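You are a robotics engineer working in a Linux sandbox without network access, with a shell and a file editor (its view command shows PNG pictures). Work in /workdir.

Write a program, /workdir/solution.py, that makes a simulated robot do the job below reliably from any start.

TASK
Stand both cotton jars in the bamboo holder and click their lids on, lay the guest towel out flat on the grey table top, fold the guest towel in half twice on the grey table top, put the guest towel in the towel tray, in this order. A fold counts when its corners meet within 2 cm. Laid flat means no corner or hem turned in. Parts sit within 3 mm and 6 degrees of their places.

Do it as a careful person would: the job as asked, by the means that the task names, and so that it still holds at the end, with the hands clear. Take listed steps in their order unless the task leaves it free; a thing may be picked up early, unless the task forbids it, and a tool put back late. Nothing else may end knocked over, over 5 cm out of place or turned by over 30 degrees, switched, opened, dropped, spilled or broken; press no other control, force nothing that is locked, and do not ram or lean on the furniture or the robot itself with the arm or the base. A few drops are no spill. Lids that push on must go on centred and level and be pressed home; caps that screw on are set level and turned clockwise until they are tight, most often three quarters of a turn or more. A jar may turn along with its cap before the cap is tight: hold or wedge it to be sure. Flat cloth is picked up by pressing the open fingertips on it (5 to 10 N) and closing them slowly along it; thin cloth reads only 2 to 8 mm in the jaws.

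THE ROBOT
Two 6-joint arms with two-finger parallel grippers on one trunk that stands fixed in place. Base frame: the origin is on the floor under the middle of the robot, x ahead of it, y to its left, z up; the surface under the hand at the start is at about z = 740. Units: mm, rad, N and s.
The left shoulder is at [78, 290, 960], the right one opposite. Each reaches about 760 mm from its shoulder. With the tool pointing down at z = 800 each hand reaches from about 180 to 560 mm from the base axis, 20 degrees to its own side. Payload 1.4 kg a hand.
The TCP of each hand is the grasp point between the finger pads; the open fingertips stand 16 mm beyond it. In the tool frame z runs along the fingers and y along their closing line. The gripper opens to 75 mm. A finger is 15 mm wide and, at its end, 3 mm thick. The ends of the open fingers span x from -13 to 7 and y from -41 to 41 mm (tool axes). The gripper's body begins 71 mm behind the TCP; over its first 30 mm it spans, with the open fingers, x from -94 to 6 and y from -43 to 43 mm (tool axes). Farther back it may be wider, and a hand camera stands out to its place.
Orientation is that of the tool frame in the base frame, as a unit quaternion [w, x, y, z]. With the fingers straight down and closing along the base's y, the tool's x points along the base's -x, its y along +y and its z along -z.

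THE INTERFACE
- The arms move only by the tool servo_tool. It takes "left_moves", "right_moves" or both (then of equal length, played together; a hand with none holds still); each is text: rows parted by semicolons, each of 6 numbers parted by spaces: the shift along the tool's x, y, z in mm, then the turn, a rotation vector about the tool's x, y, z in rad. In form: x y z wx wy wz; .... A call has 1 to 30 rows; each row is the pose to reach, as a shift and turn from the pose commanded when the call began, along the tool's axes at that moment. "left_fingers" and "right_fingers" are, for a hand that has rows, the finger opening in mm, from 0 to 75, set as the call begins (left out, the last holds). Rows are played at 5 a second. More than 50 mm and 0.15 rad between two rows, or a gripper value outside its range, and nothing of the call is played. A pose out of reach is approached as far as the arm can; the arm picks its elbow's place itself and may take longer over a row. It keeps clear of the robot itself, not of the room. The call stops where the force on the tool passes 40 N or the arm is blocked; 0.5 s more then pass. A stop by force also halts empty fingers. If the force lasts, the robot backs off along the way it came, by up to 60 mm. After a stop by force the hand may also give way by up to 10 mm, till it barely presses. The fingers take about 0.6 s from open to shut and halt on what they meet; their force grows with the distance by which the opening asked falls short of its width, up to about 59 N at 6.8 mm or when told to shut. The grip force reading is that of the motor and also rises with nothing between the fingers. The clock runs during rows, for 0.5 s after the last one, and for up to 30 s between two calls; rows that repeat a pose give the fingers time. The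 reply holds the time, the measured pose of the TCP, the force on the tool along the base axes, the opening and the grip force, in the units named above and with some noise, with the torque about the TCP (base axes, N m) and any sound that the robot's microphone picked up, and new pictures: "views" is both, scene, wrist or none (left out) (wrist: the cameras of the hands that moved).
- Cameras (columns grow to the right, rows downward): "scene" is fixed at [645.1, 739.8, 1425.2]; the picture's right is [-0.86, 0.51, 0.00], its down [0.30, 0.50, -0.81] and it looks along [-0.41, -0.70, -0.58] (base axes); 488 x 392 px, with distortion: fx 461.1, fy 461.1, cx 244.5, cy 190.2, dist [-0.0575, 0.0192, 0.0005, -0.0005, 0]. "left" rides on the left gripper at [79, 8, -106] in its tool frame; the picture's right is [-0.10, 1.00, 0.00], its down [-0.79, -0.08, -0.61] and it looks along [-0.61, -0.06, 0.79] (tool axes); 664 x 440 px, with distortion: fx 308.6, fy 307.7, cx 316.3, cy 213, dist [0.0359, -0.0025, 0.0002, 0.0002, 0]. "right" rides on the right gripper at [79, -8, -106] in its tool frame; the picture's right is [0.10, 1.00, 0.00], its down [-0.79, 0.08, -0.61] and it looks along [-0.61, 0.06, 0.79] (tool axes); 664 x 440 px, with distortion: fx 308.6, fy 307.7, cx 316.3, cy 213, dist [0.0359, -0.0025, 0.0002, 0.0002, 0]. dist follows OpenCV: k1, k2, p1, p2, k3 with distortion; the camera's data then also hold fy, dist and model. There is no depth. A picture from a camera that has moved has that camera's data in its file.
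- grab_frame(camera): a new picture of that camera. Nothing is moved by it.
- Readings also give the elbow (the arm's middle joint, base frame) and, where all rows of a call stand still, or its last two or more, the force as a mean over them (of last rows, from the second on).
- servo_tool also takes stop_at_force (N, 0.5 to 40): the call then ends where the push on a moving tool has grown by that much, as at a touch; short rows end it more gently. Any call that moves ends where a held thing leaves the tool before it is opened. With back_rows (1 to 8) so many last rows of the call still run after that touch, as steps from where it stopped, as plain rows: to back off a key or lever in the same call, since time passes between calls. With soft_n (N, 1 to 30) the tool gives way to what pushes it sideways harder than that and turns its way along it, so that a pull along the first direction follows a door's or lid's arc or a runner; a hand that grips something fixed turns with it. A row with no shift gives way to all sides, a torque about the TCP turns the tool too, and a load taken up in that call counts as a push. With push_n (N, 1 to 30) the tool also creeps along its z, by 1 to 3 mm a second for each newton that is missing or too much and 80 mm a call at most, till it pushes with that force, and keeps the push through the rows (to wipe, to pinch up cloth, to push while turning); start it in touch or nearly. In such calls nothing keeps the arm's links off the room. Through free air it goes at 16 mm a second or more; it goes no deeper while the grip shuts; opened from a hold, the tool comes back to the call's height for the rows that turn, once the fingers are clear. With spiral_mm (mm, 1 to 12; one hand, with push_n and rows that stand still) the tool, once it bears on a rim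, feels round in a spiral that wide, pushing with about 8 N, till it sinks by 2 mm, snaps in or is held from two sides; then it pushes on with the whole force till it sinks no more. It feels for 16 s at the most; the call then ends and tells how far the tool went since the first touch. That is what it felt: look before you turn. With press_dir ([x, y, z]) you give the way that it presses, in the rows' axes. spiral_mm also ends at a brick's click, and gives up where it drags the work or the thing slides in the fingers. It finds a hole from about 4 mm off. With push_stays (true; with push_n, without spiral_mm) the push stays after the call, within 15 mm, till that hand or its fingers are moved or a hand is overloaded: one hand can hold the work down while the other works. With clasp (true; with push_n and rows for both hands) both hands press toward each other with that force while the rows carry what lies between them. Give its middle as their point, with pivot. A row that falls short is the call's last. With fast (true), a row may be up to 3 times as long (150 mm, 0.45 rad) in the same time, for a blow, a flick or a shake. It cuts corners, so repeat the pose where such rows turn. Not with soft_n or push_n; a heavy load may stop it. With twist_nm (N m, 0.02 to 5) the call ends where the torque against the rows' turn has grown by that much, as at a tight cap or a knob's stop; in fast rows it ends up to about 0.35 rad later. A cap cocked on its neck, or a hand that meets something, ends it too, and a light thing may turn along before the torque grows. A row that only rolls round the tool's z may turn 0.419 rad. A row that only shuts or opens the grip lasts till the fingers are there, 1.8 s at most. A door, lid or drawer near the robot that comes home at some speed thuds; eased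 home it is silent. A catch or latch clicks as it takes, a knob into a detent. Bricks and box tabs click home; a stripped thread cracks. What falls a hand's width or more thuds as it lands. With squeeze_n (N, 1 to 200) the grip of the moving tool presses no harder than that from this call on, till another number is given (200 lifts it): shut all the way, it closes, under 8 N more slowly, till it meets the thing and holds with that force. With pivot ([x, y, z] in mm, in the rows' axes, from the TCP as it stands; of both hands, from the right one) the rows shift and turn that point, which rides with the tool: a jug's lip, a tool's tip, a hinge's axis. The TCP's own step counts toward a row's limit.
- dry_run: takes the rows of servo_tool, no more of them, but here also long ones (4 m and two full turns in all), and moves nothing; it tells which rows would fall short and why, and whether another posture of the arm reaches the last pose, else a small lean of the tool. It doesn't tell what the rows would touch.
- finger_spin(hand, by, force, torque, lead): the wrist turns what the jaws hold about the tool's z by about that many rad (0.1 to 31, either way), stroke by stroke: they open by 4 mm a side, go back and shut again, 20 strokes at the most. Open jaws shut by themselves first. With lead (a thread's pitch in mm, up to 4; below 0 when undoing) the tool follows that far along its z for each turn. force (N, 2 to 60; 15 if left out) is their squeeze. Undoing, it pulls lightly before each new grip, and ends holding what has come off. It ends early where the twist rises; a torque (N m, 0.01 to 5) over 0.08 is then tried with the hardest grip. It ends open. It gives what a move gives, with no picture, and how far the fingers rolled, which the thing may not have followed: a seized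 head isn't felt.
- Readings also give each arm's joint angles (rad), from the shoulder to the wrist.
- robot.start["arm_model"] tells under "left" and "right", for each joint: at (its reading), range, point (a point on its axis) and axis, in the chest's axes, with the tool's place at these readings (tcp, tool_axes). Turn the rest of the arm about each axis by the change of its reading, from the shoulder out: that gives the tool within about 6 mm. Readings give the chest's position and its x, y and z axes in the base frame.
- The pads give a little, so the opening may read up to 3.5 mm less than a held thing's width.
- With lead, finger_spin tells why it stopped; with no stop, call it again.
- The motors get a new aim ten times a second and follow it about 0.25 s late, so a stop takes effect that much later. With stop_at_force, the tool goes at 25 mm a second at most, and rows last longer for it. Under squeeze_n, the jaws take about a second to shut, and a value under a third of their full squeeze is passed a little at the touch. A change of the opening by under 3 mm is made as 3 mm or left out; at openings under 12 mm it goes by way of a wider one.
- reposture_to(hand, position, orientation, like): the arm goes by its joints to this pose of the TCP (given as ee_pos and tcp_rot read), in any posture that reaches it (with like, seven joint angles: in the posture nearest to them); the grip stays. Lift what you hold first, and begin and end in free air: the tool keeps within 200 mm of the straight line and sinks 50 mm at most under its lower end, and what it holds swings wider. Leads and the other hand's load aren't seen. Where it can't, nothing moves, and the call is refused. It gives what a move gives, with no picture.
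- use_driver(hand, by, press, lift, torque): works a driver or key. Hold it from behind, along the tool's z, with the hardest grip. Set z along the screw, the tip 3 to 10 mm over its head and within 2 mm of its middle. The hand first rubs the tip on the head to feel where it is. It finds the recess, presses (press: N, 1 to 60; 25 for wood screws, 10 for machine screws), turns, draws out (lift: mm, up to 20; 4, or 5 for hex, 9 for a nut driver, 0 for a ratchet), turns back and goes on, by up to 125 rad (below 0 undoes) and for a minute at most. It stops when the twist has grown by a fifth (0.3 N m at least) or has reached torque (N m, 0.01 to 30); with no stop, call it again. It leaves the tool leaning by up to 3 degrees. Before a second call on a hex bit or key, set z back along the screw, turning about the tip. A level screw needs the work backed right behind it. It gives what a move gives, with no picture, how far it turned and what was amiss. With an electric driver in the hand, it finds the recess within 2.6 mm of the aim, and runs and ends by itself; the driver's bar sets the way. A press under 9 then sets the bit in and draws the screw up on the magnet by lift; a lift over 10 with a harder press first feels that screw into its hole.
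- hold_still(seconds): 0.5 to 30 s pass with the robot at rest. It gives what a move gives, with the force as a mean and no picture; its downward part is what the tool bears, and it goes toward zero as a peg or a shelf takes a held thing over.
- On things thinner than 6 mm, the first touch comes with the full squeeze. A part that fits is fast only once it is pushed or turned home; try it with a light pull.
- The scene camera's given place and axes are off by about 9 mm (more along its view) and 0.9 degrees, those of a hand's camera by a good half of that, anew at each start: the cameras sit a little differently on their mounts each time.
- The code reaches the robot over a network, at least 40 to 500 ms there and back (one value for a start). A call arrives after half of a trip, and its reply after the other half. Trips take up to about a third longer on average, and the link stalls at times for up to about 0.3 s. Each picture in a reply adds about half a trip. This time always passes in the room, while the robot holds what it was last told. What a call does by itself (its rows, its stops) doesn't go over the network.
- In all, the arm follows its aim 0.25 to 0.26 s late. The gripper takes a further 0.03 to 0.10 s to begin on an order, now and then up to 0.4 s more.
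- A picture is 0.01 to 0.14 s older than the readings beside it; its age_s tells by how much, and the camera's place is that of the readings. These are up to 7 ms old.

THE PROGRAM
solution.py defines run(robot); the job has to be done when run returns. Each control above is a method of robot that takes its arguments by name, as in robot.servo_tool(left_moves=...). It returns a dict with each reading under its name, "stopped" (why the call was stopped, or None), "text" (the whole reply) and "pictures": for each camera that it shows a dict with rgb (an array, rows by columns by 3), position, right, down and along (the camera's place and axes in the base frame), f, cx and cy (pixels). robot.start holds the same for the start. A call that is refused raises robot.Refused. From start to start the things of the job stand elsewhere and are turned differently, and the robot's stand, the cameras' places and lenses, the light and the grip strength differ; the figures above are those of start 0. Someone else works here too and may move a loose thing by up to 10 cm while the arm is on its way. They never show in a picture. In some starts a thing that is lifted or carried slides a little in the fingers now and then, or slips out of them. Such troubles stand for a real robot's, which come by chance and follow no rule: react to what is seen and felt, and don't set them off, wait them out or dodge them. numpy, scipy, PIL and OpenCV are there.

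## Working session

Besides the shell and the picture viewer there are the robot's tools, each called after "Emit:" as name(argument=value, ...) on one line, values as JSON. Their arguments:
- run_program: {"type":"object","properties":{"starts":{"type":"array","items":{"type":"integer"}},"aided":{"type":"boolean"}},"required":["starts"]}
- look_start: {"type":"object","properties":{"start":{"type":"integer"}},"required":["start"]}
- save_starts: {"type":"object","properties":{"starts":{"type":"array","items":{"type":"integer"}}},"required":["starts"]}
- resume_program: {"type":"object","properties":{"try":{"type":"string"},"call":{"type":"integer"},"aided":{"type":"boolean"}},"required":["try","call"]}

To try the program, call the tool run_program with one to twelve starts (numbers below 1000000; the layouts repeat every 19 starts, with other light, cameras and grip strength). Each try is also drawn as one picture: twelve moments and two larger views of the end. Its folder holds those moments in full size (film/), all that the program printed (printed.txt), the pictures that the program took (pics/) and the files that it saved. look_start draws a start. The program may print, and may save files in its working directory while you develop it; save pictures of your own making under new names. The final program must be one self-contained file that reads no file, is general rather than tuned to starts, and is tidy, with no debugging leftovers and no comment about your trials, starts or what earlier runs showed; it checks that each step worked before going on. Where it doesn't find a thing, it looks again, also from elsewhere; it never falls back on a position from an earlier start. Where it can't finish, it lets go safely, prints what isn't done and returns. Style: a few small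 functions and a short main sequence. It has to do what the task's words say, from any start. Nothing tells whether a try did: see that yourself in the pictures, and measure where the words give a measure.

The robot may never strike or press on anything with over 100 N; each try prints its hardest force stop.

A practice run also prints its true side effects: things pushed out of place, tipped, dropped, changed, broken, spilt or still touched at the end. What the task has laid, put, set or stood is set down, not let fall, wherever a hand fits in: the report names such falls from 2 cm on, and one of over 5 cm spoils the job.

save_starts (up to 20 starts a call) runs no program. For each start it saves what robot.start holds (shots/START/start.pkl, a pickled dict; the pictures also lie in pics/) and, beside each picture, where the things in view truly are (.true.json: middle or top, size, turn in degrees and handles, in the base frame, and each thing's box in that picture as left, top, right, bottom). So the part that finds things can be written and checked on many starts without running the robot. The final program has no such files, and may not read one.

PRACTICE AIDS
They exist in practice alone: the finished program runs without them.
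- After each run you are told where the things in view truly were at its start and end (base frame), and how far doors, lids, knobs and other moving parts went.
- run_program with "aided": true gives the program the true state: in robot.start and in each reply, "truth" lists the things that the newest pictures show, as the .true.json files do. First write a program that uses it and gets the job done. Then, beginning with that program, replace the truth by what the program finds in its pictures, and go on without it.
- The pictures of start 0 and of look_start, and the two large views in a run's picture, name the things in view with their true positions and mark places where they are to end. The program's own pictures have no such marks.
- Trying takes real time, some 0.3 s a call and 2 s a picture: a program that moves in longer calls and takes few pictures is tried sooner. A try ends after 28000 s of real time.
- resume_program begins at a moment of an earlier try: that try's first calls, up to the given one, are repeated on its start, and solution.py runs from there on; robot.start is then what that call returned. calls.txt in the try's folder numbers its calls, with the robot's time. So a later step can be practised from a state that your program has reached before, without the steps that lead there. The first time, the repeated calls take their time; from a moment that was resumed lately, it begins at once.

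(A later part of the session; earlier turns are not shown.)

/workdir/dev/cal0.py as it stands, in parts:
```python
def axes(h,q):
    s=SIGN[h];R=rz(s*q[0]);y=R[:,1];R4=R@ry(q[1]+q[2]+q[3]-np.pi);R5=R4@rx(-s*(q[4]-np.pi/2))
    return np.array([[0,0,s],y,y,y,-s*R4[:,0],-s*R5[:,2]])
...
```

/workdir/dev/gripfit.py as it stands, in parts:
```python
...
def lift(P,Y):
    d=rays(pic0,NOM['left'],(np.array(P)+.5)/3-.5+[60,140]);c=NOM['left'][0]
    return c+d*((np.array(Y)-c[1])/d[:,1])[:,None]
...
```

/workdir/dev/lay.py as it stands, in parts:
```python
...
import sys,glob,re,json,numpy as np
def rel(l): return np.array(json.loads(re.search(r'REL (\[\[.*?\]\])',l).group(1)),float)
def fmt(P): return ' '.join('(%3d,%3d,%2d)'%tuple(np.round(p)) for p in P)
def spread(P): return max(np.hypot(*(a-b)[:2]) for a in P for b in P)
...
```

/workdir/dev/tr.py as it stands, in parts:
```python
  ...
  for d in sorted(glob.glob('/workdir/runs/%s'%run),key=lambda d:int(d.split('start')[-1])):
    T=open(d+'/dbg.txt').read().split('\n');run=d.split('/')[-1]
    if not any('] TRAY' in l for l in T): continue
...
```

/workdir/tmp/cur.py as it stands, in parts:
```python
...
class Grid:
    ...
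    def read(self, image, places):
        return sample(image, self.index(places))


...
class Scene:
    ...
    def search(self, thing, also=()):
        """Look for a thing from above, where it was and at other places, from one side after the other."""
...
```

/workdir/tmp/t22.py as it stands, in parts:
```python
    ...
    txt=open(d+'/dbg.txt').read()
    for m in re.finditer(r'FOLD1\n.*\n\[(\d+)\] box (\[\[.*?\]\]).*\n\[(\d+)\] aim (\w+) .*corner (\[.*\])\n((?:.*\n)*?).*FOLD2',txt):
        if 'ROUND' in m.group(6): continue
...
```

View /workdir/tmp/v.png

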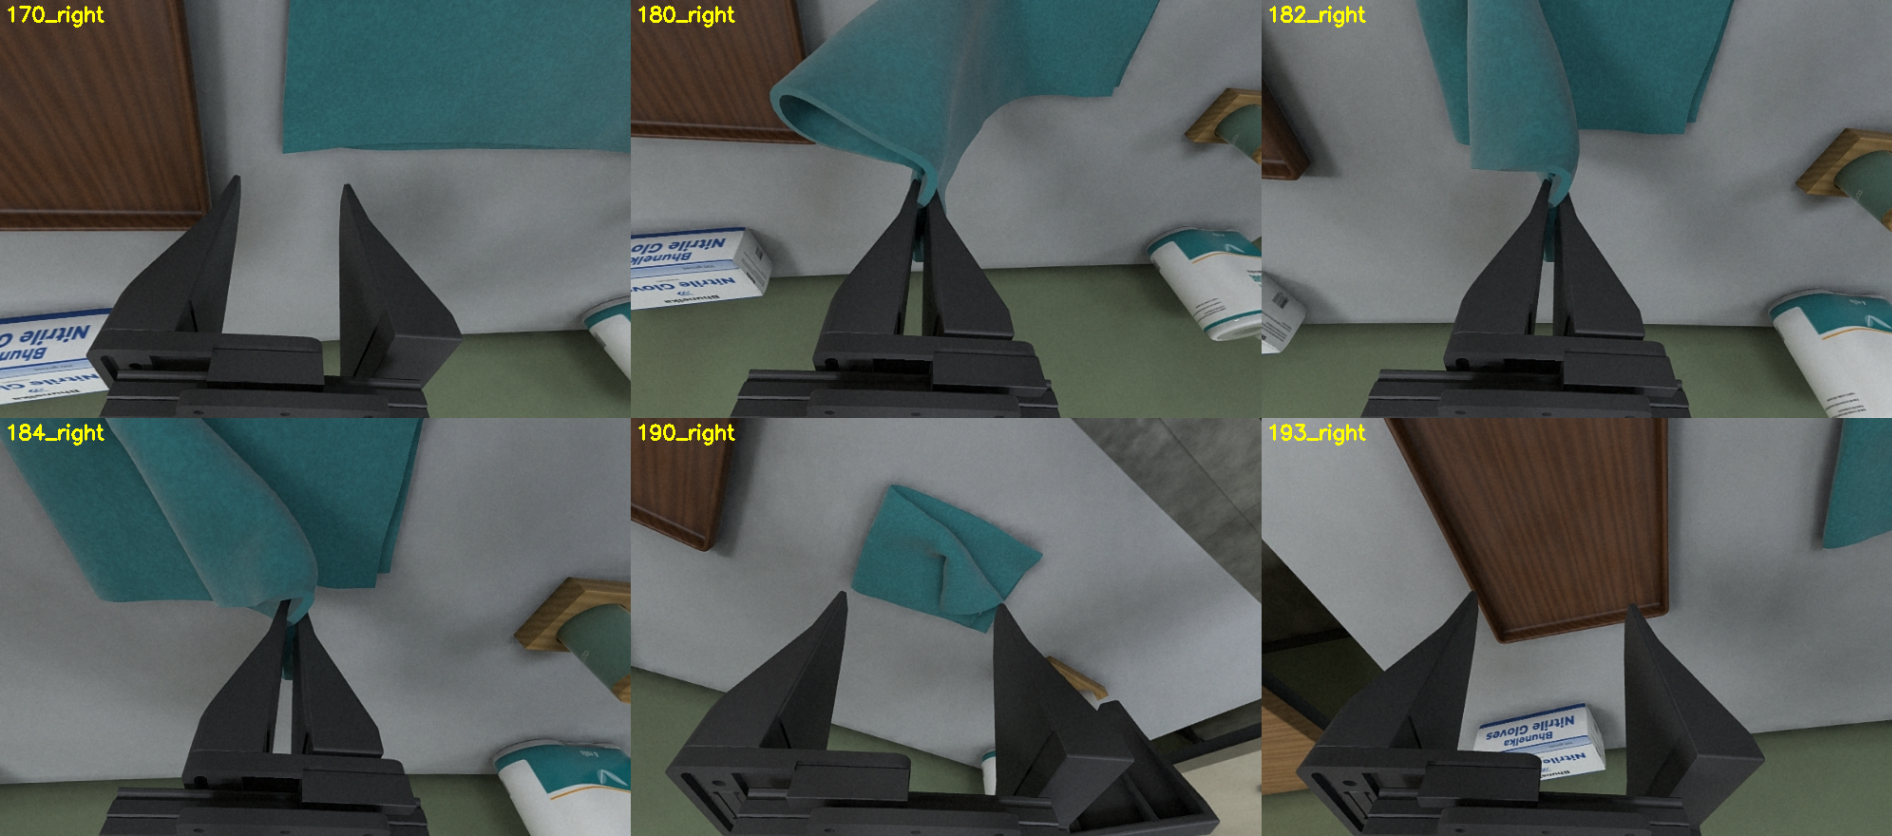

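```bash
cd /workdir; cat > dev/lay2.py <<'EOF'
"""python3 dev/lay2.py GLOB: F1 offsets and F2/tray offsets by layer; u inward along hems, v inward along the open end"""
import sys,glob,re,json,numpy as np
def rel(l): return np.array(json.loads(re.search(r'REL (\[\[.*?\]\])',l).group(1)),float)
def box(l): return np.array(json.loads(re.search(r'box (\[\[.*?\]\])',l).group(1)),float)
def fmt(P): return ' '.join('(%3d,%3d,%2d)'%tuple(np.round(p)) for p in P)
def spread(P): return max(np.hypot(*(a-b)[:2]) for a in P for b in P)
unit=lambda v:v/np.hypot(*v)
ALL={}
for d in sorted(sum([glob.glob('/workdir/runs/%s*'%r) for r in sys.argv[1:]],[])):
    try: L=open(d+'/dbg.txt').read().split('\n')
    except OSError: continue
    state=None;F1=None;lifted='';var=''
    for l in L:
        t=l.split('] ',1)[-1];c=l.split(']')[0][1:]
        if t.startswith('variant'): var=t[8:70]
        if t.startswith(('FOLD1','FOLD2','TRAY')): state=t[:5].strip()
        if t.startswith('ROUND'): state=None
        if t.startswith('lifted') and 'tilt' in t: lifted=t.split('[[')[0][7:]
        if t.startswith('seen') and '[[' in t: absolute=np.array(json.loads(re.search(r'(\[\[.*?\]\])',t).group(1)),float)
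        if t.startswith('box') and 'REL' in t and state=='FOLD1': F1=rel(t);A1=absolute;B1=box(t);state=None
        elif t.startswith('box') and 'REL' in t and state in('FOLD2','TRAY') and F1 is not None:
            P=rel(t);B=box(t)
            if state=='FOLD2':
                if spread(P)>70: print(d.split('/')[-1],c,'bad',int(spread(P)));state=None;continue
                rest=[0,1] if P[[0,1],2].sum()<P[[2,3],2].sum() else [2,3]
                rest.sort(key=lambda k:F1[k,2]);order=[rest[0],rest[1],3-rest[1],3-rest[0]]
                u=unit((F1[order[3]]-F1[order[0]])[:2]);v=np.array([-u[1],u[0]]);v*=np.sign(v@(B1.mean(0)-A1[:,:2].mean(0)));hand=np.sign(u[0]*v[1]-u[1]*v[0]);axes=np.array([u,v])
                G=np.c_[F1[:,:2]@axes.T,F1[:,2]][order];a=G[1]-G[0];b=(G[2]-G[3])*[-1,1,1]
                head='%-12s @%3s F1 rest(%3d,%3d) lift(%3d,%3d)'%(d.split('/')[-1].replace('start',''),c,a[0],a[1],b[0],b[1])
            else:
                far=B[np.argsort(np.hypot(*(B-absolute[:,:2].mean(0)).T))];u=unit(far[2]-far[0]);axes=np.array([u,hand*np.array([-u[1],u[0]])]);head=' '*46
            Q=np.c_[(P[:,:2]-P[order[0],:2])@axes.T,P[:,2]][order]
            print(head,'%-5s %s max %2d d %3d %s'%(state,fmt(Q[1:]),spread(Q),Q[3,0]-Q[2,0],lifted),var if state=='FOLD2' else '');ALL.setdefault(state,[]).append(Q[1:]);state=None
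for k,v in ALL.items(): print(k,len(v),'median',fmt(np.median(v,0)),'mad',fmt(1.48*np.median(abs(v-np.median(v,0)),0)))
EOF
python3 dev/lay2.py 04 05 06 074 | grep -v TRAY
```

```text
052_20       @256 F1 rest( -6,  7) lift( 22, -7) FOLD2 ( -9,  4,11) ( 17,-14,11) (  8, -6,21) max 31 d  -9 right tilt 7 op 5.3  40
052_21       @254 F1 rest( -5,  5) lift( 19,-11) FOLD2 ( -6,  4, 8) (-19,  7,13) ( -2, 13,22) max 19 d  17 right tilt 25 op 4.9  40
052_23       @261 F1 rest( -5,  3) lift( 13,  0) FOLD2 ( -7,  3,12) ( -8, 13,14) ( 11, 11,22) max 19 d  18 right tilt 7 op 4.7  70
052_26       @229 F1 rest( -6, 11) lift( 18, -7) FOLD2 ( -8,  7, 9) ( -6,  8,16) (  5, 16,22) max 16 d  11 right tilt 19 op 4.1  40
052_28       @146 F1 rest( -2,  2) lift( 16, -2) FOLD2 ( -4,  2, 8) ( -7, -1,14) ( -2, -4,19) max  7 d   4 left tilt 14 op 4.8  70
052_29       @160 F1 rest(  2, 14) lift( 19, -4) FOLD2 (  0,  7, 8) (-10,-18, 3) ( -3,-18,10) max 26 d   6 left tilt 19 op 4.8  40
052_30       @216 F1 rest( -7,  4) lift( 19, -7) FOLD2 ( -6,  5, 9) ( -3, -1,13) ( 10,  5,21) max 16 d  12 right tilt 14 op 4.8  70
074_40       @409 F1 rest( -3,  4) lift( 11, -2) FOLD2 ( -5,  2,10) (  0,  2,16) ( 16,  9,32) max 22 d  16 right tilt 25 rest 2 op 4.2  
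074_42       @296 F1 rest( -5,  3) lift(  9,  0) FOLD2 ( -4,  4, 8) (  0,  2,14) ( 20, -2,20) max 25 d  20 right tilt 7 rest 2 op 4.8  
074_44       @295 F1 rest(  0,  0) lift(  4,  4) FOLD2 (  1, -1,11) ( 13,-18,17) ( 23, -2,23) max 23 d   9 left tilt 7 rest 1 op 4.9  
074_47       @159 F1 rest( -6,  6) lift( 16, -2) FOLD2 ( -5,  7, 7) (-11,  4,12) ( -8, 16,23) max 17 d   2 right tilt 14 rest 3 op 5.2  
074_47       @290 F1 rest( -4,  4) lift( 11,  0) FOLD2 ( -3,  5, 9) (  0,  1,13) ( 18, -1,20) max 22 d  18 right tilt 7 rest 1 op 4.3  
074_49       @249 F1 rest(  0,  1) lift( 14, -2) FOLD2 ( -1,  1,10) ( -1,  5,15) ( 17, -4,21) max 20 d  17 left tilt 7 rest 1 op 5.8  
074_49       @444 F1 rest( -2,  7) lift( 13, -5) FOLD2 ( -4,  6,10) ( -4, -5,16) ( 18, -2,24) max 23 d  22 left tilt 7 rest 2 op 5.0  
074_54       @233 F1 rest( -2,  1) lift(  0, -3) FOLD2 ( -2,  2, 8) ( -8, -9,15) (  7, -5,20) max 15 d  15 right tilt 7 rest 1 op 8.9  
074_54       @417 F1 rest(  0, -2) lift( 28, -5) FOLD2 (  1, -3, 9) ( 16,-16,13) ( 21, -2,30) max 22 d   4 right tilt 7 rest 1 op 5.0  
074_55       @159 F1 rest(  0, -1) lift( 11,  4) FOLD2 (  0, -1,11) (  2, -5,17) ( 23, -8,23) max 24 d  20 left tilt 7 rest 1 op 4.6  
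074_55       @349 F1 rest( -6,  0) lift( 13, -5) FOLD2 ( -6, -1, 9) ( -6, -1,14) ( 12,  7,22) max 19 d  18 left tilt 7 rest 2 op 4.9  
074_57       @327 F1 rest( -6,  2) lift( 14, -5) FOLD2 ( -6,  5, 9) (  0, -3,15) (  2,  6,26) max 10 d   1 right tilt 25 rest 3 op 5.1  
074_58       @245 F1 rest( -7,  4) lift( 17, -9) FOLD2 ( -7,  6,11) ( -1,-10,16) (  6,  4,23) max 17 d   6 right tilt 7 rest 1 op 4.3  
074_58       @426 F1 rest( -5,  6) lift( 18, -4) FOLD2 ( -5,  5,11) (  0, -4,14) ( 25, 12,42) max 31 d  25 right tilt 7 rest 0 op 4.3  
FOLD2 21 median ( -5,  4, 9) ( -1, -1,14) ( 11, -1,22) mad (  2,  3, 1) (  7,  7, 1) ( 10,  9, 1)
```

```bash
cd /workdir; wc -l src/*.py; cat dev/build.sh; cat dev/e30.py
```

```text
   248 src/p1_geometry.py
    87 src/p2_motion.py
   301 src/p3_vision.py
   327 src/p4_scene.py
   343 src/p5_jars.py
   809 src/p6_towel.py
  2115 total
#!/bin/bash
# usage: build.sh main.py [resume folder] [calls]
cd /workdir; cat src/p[1-6]_*.py $1 dev/logwrap.py > solution.py
if [ -n "$2" ]; then python3 -c "import sys;sys.path.insert(0,'dev');import lg;lg.link('/workdir/runs/$2')"; echo "RESUME = ('/workdir/runs/$2', $3)" >> solution.py; fi
python3 -c "import solution"

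def run(robot):
    global SCENE, BUDGET, AGAIN
    BUDGET, AGAIN = 2200, 1400
    rig = Rig(robot)
    SCENE = scene = Scene(rig)
    scene.survey()
    fill_holder(scene, JARS)
    fill_holder(scene, ("lid",))
    DBG("TOWEL")
    do_towel(scene)
    scene.park(*rig.arms)
```

```bash
cd /workdir; sed -n 1,420p src/p6_towel.py
```

```text
# ---------------------------------------------------------------- seeing the towel

LONG, SHORT = 412.0, 290.0
Corner = namedtuple("Corner", "flaw place inward")


def line_through(points):
    """The middle and direction of some points, and how far they stray from that line."""
    middle = points.mean(0)
    _, spread, axes = np.linalg.svd(points - middle, full_matrices=False)
    return middle, axes[0] * np.sign(axes[0] @ (points[-1] - points[0])), spread[1] / np.sqrt(len(points))


def crossing(point, direction, other, other_direction):
    return point + direction * ((other - point) @ left_of(other_direction)) / (direction @ left_of(other_direction))


class Cloth:
    """The towel's outline, anticlockwise in steps of 2 mm, as some views show it at a height over the table."""

    def __init__(self, views, near, height=3):
        self.views, self.grid = views, Grid(near, 480, 2)
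        votes = evidence(views, "teal", self.grid, TABLE + height)
        self.teal = cv2.morphologyEx((votes > 0).astype(np.uint8), cv2.MORPH_OPEN, np.ones((3, 3), np.uint8))
        rims = [rim[::-1, 0] * self.grid.cell + self.grid.places[0, 0]
                for rim in cv2.findContours(self.teal, cv2.RETR_EXTERNAL, cv2.CHAIN_APPROX_NONE)[0] if len(rim) > 40]
        if not rims:
            raise Failed("the towel is not to be seen")
        rim = max(rims, key=lambda rim: len(rim) - length(rim - near[:2]).min())
        rim = gaussian_filter1d(rim.astype(float), 1.2, axis=0, mode="wrap")
        run = np.r_[0, np.cumsum(length(np.roll(rim, -1, 0) - rim))]
        self.outline = np.stack([np.interp(np.arange(0, run[-1], 2), run[:-1], v, period=run[-1]) for v in rim.T], -1)
        self.middle = self.outline.mean(0)
        self.share = cv2.contourArea(self.outline.astype(np.float32)) / (LONG * SHORT)
        self.hidden = self.grid.read(cv2.dilate((votes == 0).astype(np.float32), np.ones((9, 9))), self.outline) > 0

    @cached_property
    def corners(self):
        """The places where the outline turns between two straight legs, those most like a towel's corner first."""
        outline = self.outline
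        before, after = (unit(sign * (np.roll(outline, -18 * sign, 0) - outline)) for sign in (-1, 1))
        bend = np.arctan2((left_of(before) * after).sum(1), (before * after).sum(1))
        corners = []
        for at in np.flatnonzero((bend == maximum_filter1d(bend, 25, mode="wrap")) & (bend > 0.7)):
            if np.take(self.hidden, at + np.arange(-10, 11), mode="wrap").any():
                continue
            legs = (at + np.array([np.arange(-30, -3), np.arange(4, 31)])) % len(outline)
            (one, coming, stray), (other, going, stray_too) = (line_through(outline[leg[~self.hidden[leg]]]) for leg in legs)
            angle = np.arctan2(left_of(coming) @ going, coming @ going)
            if 0.6 < angle < 2.7:
                place = crossing(one, coming, other, going)
                flaw = 3 * abs(angle - np.pi / 2) + stray + stray_too + 0.25 * length(outline - place).min()
                corners.append(Corner(flaw, place, unit(going - coming)))
        return sorted(corners, key=by_first)

    def corner_near(self, place, reach, flaw=np.inf):
        near = [corner for corner in self.corners if length(corner.place - place) < reach and corner.flaw < flaw]
        return min(near, key=lambda corner: length(corner.place - place), default=None)

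    def corner_at(self, place, axes, stretch=(10, 45)):
        """Where two edges meet near a place, given the two ways into the cloth.

        The second edge is taken at a stretch of it, by the distances from the corner; None if that is not seen.
        """
        facing = left_of(unit(np.roll(self.outline, -3, 0) - np.roll(self.outline, 3, 0))) @ axes.T
        for more, edge in itertools.product((45, 0, 0), (0, 1)):
            off, along = ((self.outline - place) @ axes[[edge, 1 - edge]].T).T
            first, last = stretch if edge else (10, 45)
            on = ~self.hidden & (facing[:, edge] > 0.7) & (abs(off) < 48) & (along > first) & (along < last + more)
            if on.sum() >= 3:
                place = place + np.median(off[on]) * axes[edge]
        return place if on.sum() >= 3 else None

    def box(self, away):
        """The corners of the tightest rectangle round the towel: far left, far right, near left, near right."""
        box = cv2.boxPoints(cv2.minAreaRect(self.outline.astype(np.float32))).astype(float)
        box = box[np.argsort(-box @ away)]
        return np.vstack([pair[np.argsort(-pair @ left_of(away))] for pair in (box[:2], box[2:])])

    @cached_property
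    def creases(self):
        """How much darker each cell is than those round it, as along the edge of a layer that lies on another."""
        total, weight = 0.0, 1e-6
        for view in self.views:
            light, seen = view.from_above(view.layers["light"], self.grid, TABLE + 8)
            total, weight = total + (1 - light / (cv2.GaussianBlur(light, (0, 0), 3) + 0.01)) * seen**4, weight + seen**4
        return total / weight

    def edge_shows(self, start, direction):
        """How plainly an edge, begun at a corner about along a direction, goes on over other cloth."""
        inner, best = cv2.erode(self.teal, np.ones((13, 13), np.uint8)), 0.0
        for angle in heading(direction) + np.linspace(-0.2, 0.2, 21):
            line = start + np.arange(40, 300, 2)[:, None] * toward(angle)
            line = line[self.grid.read(inner, line) > 0.5][:40]
            if len(line) > 20:
                best = max(best, np.median(self.grid.read(self.creases, line)))
        return best


def look_at(scene, places, distance):
    """Views of {arm: place}, at once where the arms leave each other room."""
    poses = {arm: scene.viewpoint(arm, at_height(place, TABLE), distance) for arm, place in places.items()}
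    poses = {arm: pose for arm, pose in poses.items() if pose is not None}
    if len(poses) == 2 and apart(poses) > 15:
        return scene.look(poses, room=90, fingers=75)
    views = []
    for arm, pose in poses.items():
        other = scene.rig.other(arm)
        if not holds(other):
            scene.park(other)
        if apart({arm: pose, other: None}) > 0:
            views += scene.look({arm: pose}, room=90, fingers=75)
    return views


def see_towel(scene, near, height=3):
    """Look at the towel with the free hands, from place to place, till all of its outline has been seen."""
    arms, tried = [arm for arm in scene.rig.arms if not holds(arm)], [near + 1000]
    aside = left_of(unit(near)) * 70 * (len(arms) - 1)
    views = look_at(scene, {arm: near + arm.side * aside for arm in arms}, 420)
    for _ in range(7):
        cloth = Cloth(views, near, height)
        hidden = cloth.outline[cloth.hidden]
        hidden = hidden[length(hidden[:, None] - tried).min(1, initial=99) > 70]
        if len(arms) == 1:
            hidden = hidden[length(hidden - scene.rig.other(arms[0]).place[:2]) > 230]
        if not len(hidden):
            break
        tried.append(hidden[(length(hidden[:, None] - hidden) < 120).sum(1).argmax()])
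        place = tried[-1] + 20 * unit(tried[-1] - cloth.middle)
        views += look_at(scene, {min(arms, key=lambda arm: arm.distance(place)): place}, 400)
    SHOW(views, cloth)
    return cloth


def find_towel(scene, near):
    """Look for the towel where it should be, then in the tray and all over the table."""
    for place in [near, scene.one("tray").place[:2], (420, 0), (380, 300), (380, -300), (600, 150), (600, -150)]:
        with suppress(Failed):
            cloth = see_towel(scene, np.array(place, float))
            if cloth.share > 0.1:
                return cloth
    raise Failed("the towel is not to be found")


# ---------------------------------------------------------------- gripping and carrying cloth

CLOTH_TILTS = np.radians([0, 6, 12, -8, 18, -16, 24, -24, 30, 36, 42, 47, 54, 60, 67, 75, 82, 90])
PINCH_INSET, PINCH_OPENING, CLOTH_SQUEEZE = 45.0, 60, 40
# A pinch of one layer reads less than this, and one of all four more than that.
ONE_LAYER, FOUR_LAYERS = 6.8, 14.6
# To take so many layers by their edge: how far from it they are pinned, the openings, the most roll, the
# force on the table (a fingertip that is pressed hard sticks, so long sweeps are light), and the edge's height.
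BITES = {1: (20, [38, 0], 0.1, 13, 3), 2: (35, [52, 39, 26, 0], 0.3, 7, 11)}
# A grip shuts in steps, each with its pose and opening. One on an edge has the hand's yaw and tilt, that edge's
# place and height, the way into the cloth, and the way and distance from the nearer corner.
Grip = namedtuple("Grip", "cost poses openings force yaw tilt edge height inward aside", defaults=[None] * 9)
NO_GRIP = Grip(np.inf)


def fingertips(pose):
    return carry(pose, [-4.6 * np.tanh(10 * pose[2, 0]), 0, 16])


def tips_at(place, rotation):
    return frame(place - fingertips(frame(rotation=rotation)), rotation)


def holds(arm):
    return 1.2 < arm.opening < 25


def apart(poses):
    """How much room there is to spare between the two arms at {arm: pose, or None as it stands}."""
    one, other = (arm.body(pose) for arm, pose in poses.items())
    return length(one[:, None] - other).min() - 105


def possible(scene, arm, pose, opening=10):
    """Whether a pose is in reach and has room; the fingertips may be on the table or in the tray."""
    tray = scene.one("tray")
    within = outside("tray", carry(inverse(tray.pose), fingertips(pose))) < -8 - opening / 2
    return arm.slack(pose) > 0.06 and scene.room(arm, shifted(pose, 12 * UP), opening, [tray] * int(within)) > 9


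def carrying(scene, arm, place, grip=None):
    """The most upright pose with the shut fingertips at a place; an edge that they hold is kept level if it can be."""
    bearing = arm.bearing(place)
    spin = 0 if grip is None else grip.yaw - bearing

    def cost(lean):
        slant = 0 if grip is None else abs(np.sin(lean[0]) * np.cos(spin - lean[1]) - np.sin(grip.tilt))
        return abs(lean[0]) + abs(lean[1]) / 6 + 2 * slant

    leans = sorted(itertools.product(CLOTH_TILTS, (0, 0.5, -0.5, 1, -1, 1.5, -1.5)), key=cost)
    poses = (tips_at(place, aimed(bearing + swerve, tilt, spin - swerve)) for tilt, swerve in leans)
    return next((pose for pose in poses if possible(scene, arm, pose)), None)


def leaned(scene, arm, pose, back, angles, opening=10):
    """A pose turned about its fingertips, so that they point against a direction, by the first angle that is possible."""
    poses = (tips_at(fingertips(pose), turn(at_height(angle * left_of(back), 0)) @ pose[:3, :3]) for angle in angles)
    return next((pose for pose in poses if possible(scene, arm, pose, opening)), None)


def slant(grip, pose):
    """How far from level the edge is that a grip has taken, with the hand at a pose."""
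    return np.inf if pose is None else abs(np.arcsin(pose[2, 0]) + grip.tilt)


def plan_pinch(scene, arm, place, height=1):
    """The easiest way to pinch up the top layer at a place."""
    best = NO_GRIP
    for swerve in sorted(np.radians(np.arange(-75, 76, 15)), key=abs):
        if abs(swerve) >= best.cost:
            break
        poses = (tips_at(at_height(place, TABLE + height), aimed(arm.bearing(place) + swerve, tilt)) for tilt in CLOTH_TILTS)
        pose = next((pose for pose in poses if possible(scene, arm, pose, PINCH_OPENING)), None)
        if pose is not None:
            cost = abs(swerve) + 2 * np.arccos(-pose[2, 2]) ** 2
            best = min(best, Grip(cost, [pose, pose], [PINCH_OPENING, 0], 9), key=by_first)
    return best


def plan_bite(scene, arm, corner, aside, inward, layers):
    """The ways to take cloth by its edge, beside a corner, most upright first.

    The inner finger pins the cloth, and the hand rolls so that the outer one sweeps along the table and under it.
    """
    (bite, openings, most, force, height), edge, rise = BITES[layers], corner + aside, 0.5 + 2.8 * layers
    pin = at_height(edge + bite * inward, TABLE - 1.5 + rise)
    widths = np.maximum(openings, 2.7 * layers)
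    rolls = np.arcsin(np.minimum(rise / widths, most))
    sides = sorted((left_of(inward), -left_of(inward)), key=lambda side: -side @ toward(arm.bearing(edge)))
    for tilt, side in itertools.product(CLOTH_TILTS[:12], sides):
        poses = (tips_at(pin - width / 2 * at_height(np.cos(roll) * inward, np.sin(roll)),
                         turn(at_height(-roll * left_of(inward), 0)) @ aimed(heading(side), tilt))
                 for width, roll in zip(widths, rolls))
        grip = Grip(abs(tilt), list(poses), openings, force, heading(side), tilt, edge, height, inward, aside)
        if fits(scene, arm, grip):
            yield grip


def fits(scene, arm, grip):
    return all(possible(scene, arm, grip.poses[step], max(10, grip.openings[step])) for step in (0, -1))


def aim_again(view, grip):
    """A grip on an edge, moved to where a close view shows that edge and its corner; None if they aren't there."""
    corner, inset = grip.edge - grip.aside, length(grip.aside)
    seen = Cloth([view], grip.edge, grip.height).corner_at(corner, np.array([unit(grip.aside), grip.inward]),
                                                           (inset - 8, inset + 8))
    DBG("aim", view.arm.name, seen is not None and np.array([unit(grip.aside), grip.inward]) @ (seen - corner), "corner", corner)
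    if seen is None:
        return None
    return grip._replace(poses=[shifted(pose, at_height(seen - corner, 0)) for pose in grip.poses])


def touch_down(scene, poses, force, heights=(25, 12, 6, 2)):
    """Lower the fingertips to {arm: pose} and press; tell how much higher than that they come to rest."""
    scene.rig.move({arm: [shifted(pose, z * UP) for z in heights] for arm, pose in poses.items()}, 22, touching=True)
    scene.rig.move({arm: [arm.pressing(shifted(arm.pose, -2 * UP), force)] for arm in poses}, step=6, touching=True)
    return {arm: UP * (fingertips(arm.pose) - fingertips(pose)) for arm, pose in poses.items()}


def grasp(scene, grips):
    """Press the open fingertips down at {arm: grip}, shut them and lift a little; tell whether all hold cloth."""
    rig, first, overs = scene.rig, next(iter(grips.values())), {}
    for arm, grip in grips.items():
        poses = [raised(backed(grip.poses[0], back), grip.poses[0][2, 3] + 100) for back in (45, 90, 0)]
        overs[arm] = next((pose for pose in poses if possible(scene, arm, pose, grip.openings[0])), poses[-1])
    scene.go(overs, room=80, fingers=first.openings[0])
    if first.edge is not None:
        grips = {view.arm: aim_again(view, grips[view.arm]) for view in rig.views(*grips)}
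        if any(grip is None for grip in grips.values()):
            return False
    rest = touch_down(scene, {arm: grip.poses[0] for arm, grip in grips.items()}, first.force if first.edge is None else 9)
    for step, opening in list(enumerate(first.openings))[1:]:
        ways = {arm: [arm.pressing(shifted(grip.poses[step], rest[arm]), grip.force)] for arm, grip in grips.items()}
        if rig.move(ways, 10 if len(first.openings) == 2 else 7, rest=0 if opening else 4, fingers=opening, squeeze_n=CLOTH_SQUEEZE, touching=True):
            DBG("JAM", step, str(rig.reply["stopped"])[:70])
            rig.move(ways, rest=4, fingers=opening, touching=True)
    rig.move({arm: [shifted(grip.poses[-1], 25 * UP)] for arm, grip in grips.items()}, step=12)
    DBG("lifted", *["%s tilt %.0f rest %.0f op %.1f" % (a.name, np.degrees(np.arccos(-g.poses[0][2, 2])), rest[a][2], a.opening) for a, g in grips.items()], TRUE(*grips))
    return all(holds(arm) for arm in grips)


def smooth_out(scene, arm, pose, openings, onward=np.zeros(2)):
    """Undo a pinch: press down at a pose and open step by step, so that the fingertips spread the ridge again."""
    pose = shifted(pose, touch_down(scene, {arm: pose}, 9, (6, 0))[arm])
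    for opening in openings:
        scene.rig.move({arm: [arm.pressing(shifted(pose, at_height(onward * (opening - 16), 0)), 9)]},
                       step=7, rest=1, fingers=opening, touching=True)
    lift_off(scene, arm)


def pinch(scene, grips, most):
    """Pinch up cloth: harder if a hand comes up empty; lightly and crosswise if it reads more than it should."""
    grasp(scene, grips)
    for arm, grip in grips.items():
        if arm.opening > most:
            smooth_out(scene, arm, shifted(grip.poses[0], 5 * UP), (30, PINCH_OPENING))
            turned = tips_at(fingertips(grip.poses[0]) + 3 * UP, grip.poses[0][:3, :3] @ about_z(np.pi / 2 * arm.side))
            pose = turned if possible(scene, arm, turned, 45) else grip.poses[0]
            grasp(scene, {arm: Grip(0, [pose, pose], [45, 0], 5)})
        if not holds(arm):
            grasp(scene, {arm: grip._replace(force=15)})
    return all(holds(arm) for arm in grips)


def bring(scene, ways, grips=None, step=30, **options):
    """Move the fingertips, with what they hold, in straight lines through {arm: [place, ...]}."""
    ways, poses = {arm: np.vstack([fingertips(arm.aim), way]) for arm, way in ways.items()}, {}
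    pieces = int(max(length(np.diff(way, axis=0)).max() for way in ways.values()) / 110) + 1
    for arm, way in ways.items():
        poses[arm] = [arm.aim]
        for place in np.linspace(way[:-1], way[1:], pieces + 1)[1:].swapaxes(0, 1).reshape(-1, 3):
            pose = carrying(scene, arm, place, grips and grips[arm])
            poses[arm].append(poses[arm][-1] if pose is None else pose)
            if pose is None: DBG("no pose", arm.name, place)
    if scene.rig.move({arm: way[1:] for arm, way in poses.items()}, step, **options):
        DBG("STOPPED", NEWS())
        scene.go({arm: way[-1] for arm, way in poses.items()}, step=step)


def lift_off(scene, *arms):
    scene.rig.move({arm: [shifted(arm.pose, 30 * UP), shifted(arm.pose, 75 * UP)] for arm in arms}, step=15)
    DBG("released", TRUE())


def release(scene, *arms, opening=30):
    scene.rig.stay(arms, 3, fingers=opening)
    lift_off(scene, *arms)


def pat(scene, poses):
    """Press down with the shut fingertips at {arm: pose}, where a grip has left the cloth curled up."""
    scene.go({arm: shifted(pose, 50 * UP) for arm, pose in poses.items()}, fingers=0, rest=1)
    touch_down(scene, poses, 10, (30, 18, 9, 3, 0))
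    scene.rig.stay(poses, 2, touching=True)
    lift_off(scene, *poses)


# ---------------------------------------------------------------- laying the towel out

Station = namedtuple("Station", "middle away")
GRIP_INSET = 13.0
# The hands' way when they lay the hanging towel down: how far from the station's middle, and how high.
LAY = np.array([(-215, 312), (-185, 278), (-70, 226), (20, 156), (90, 60), (124, 10)])


def station_points(station, across, deep):
    """A place by its distances to the left of the station's middle and away from the robot."""
    return station.middle + np.multiply.outer(across, left_of(station.away)) + np.multiply.outer(deep, station.away)


def laying_way(station, arm, span):
    places = np.maximum(station_points(station, arm.side * span / 2, LAY[:, 0]), [200, -np.inf])
    return np.c_[places, TABLE + LAY[:, 1]]


def plan_hem(scene, ends, goals, away):
    """Grips for both hands near the ends of a hem, by which it can be brought to {arm: places}, facing a way."""
    along, grips = unit(ends[1] - ends[0]), {}
    for arm, end in zip(scene.rig.arms, ends):
        for grip in itertools.islice(plan_bite(scene, arm, end, arm.side * GRIP_INSET * along, left_of(along), 1), 4):
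            grips[arm] = grip._replace(yaw=grip.yaw + heading(away) - heading(grip.inward))
            if all(carrying(scene, arm, place, grips[arm]) is not None for place in goals[arm]):
                break
        else:
            return None
    return grips


def find_station(scene):
    """Where on the table the towel can lie flat, with every step of the work in reach."""
    middles, options = Grid((400, -100), 400, 15).places.reshape(-1, 1, 2), []
    across, deep = (v.ravel() for v in np.meshgrid(np.linspace(-1, 1, 11) * LONG / 2, np.linspace(-1, 1, 9) * SHORT / 2))
    corners = np.array([1, -1, 1, -1]) * LONG / 2, np.array([1, 1, -1, -1]) * SHORT / 2
    feet = np.array([arm.foot[:2] for arm in scene.rig.arms * 2])
    for yaw in np.radians(np.arange(-60, 41, 10)):
        area, held = (station_points(Station(middles, toward(yaw)), *places) for places in ((across, deep), corners))
        free = [scene.inside_table(area).min(1) - 5]
        for thing, keep in ((scene.one("tray"), 10), (scene.one("holder"), 25)):
            free.append(outside(thing.kind, carry(inverse(thing.pose), np.insert(area, 2, 0, -1))).min(1) - keep)
        near = [np.maximum(held[..., 0] - 245, -held[..., 1] - 520).min(1), (640 - length(held - feet).max(1)) / 4]
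        cost = np.log(np.exp(-np.clip(free + near, -200, 200) / 15).sum(0))
        options += [(cost[k], Station(middles[k, 0].astype(float), toward(yaw)))
                    for k in np.argsort(cost + 99 * (np.min(free, 0) < -6))[:12] if np.min(free, 0)[k] >= -6]
    for cost, station in sorted(options, key=by_first):
        flat = station_points(station, *corners)
        ways = {arm: laying_way(station, arm, LONG - 2 * GRIP_INSET)[[0, -1]] for arm in scene.rig.arms}
        if (all(plan_hem(scene, flat[2:] + off * station.away, ways, station.away) for off in (-10, 20))
                and plan_folds(scene, flat)):
            DBG("station", -15 * cost, station.middle, np.degrees(heading(station.away)))
            return station
    raise Failed("there is no room on the table to lay the towel out")


def pinch_first(scene, choices, height=1, most=ONE_LAYER):
    """Pinch the towel at the first of some {arm: place} that is in reach and gives a hold."""
    missed = []
    for choice in choices:
        if len(missed) == 3 or any(length(place - other) < 20 for place in choice.values() for other in missed):
            continue
        grips = {arm: plan_pinch(scene, arm, place, height) for arm, place in choice.items()}
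        if max(grip.cost for grip in grips.values()) < np.inf:
            poses = {arm: grips[arm].poses[0] if arm in grips else None for arm in scene.rig.arms}
            scene.park(*[arm for arm in poses if arm not in grips and not holds(arm)])
            if apart(poses) < 0:
                continue
            if pinch(scene, grips, most) or len(grips) == 2:
                return all(holds(arm) for arm in grips)
            missed += choice.values()
    return False


def spot_on(corner):
```

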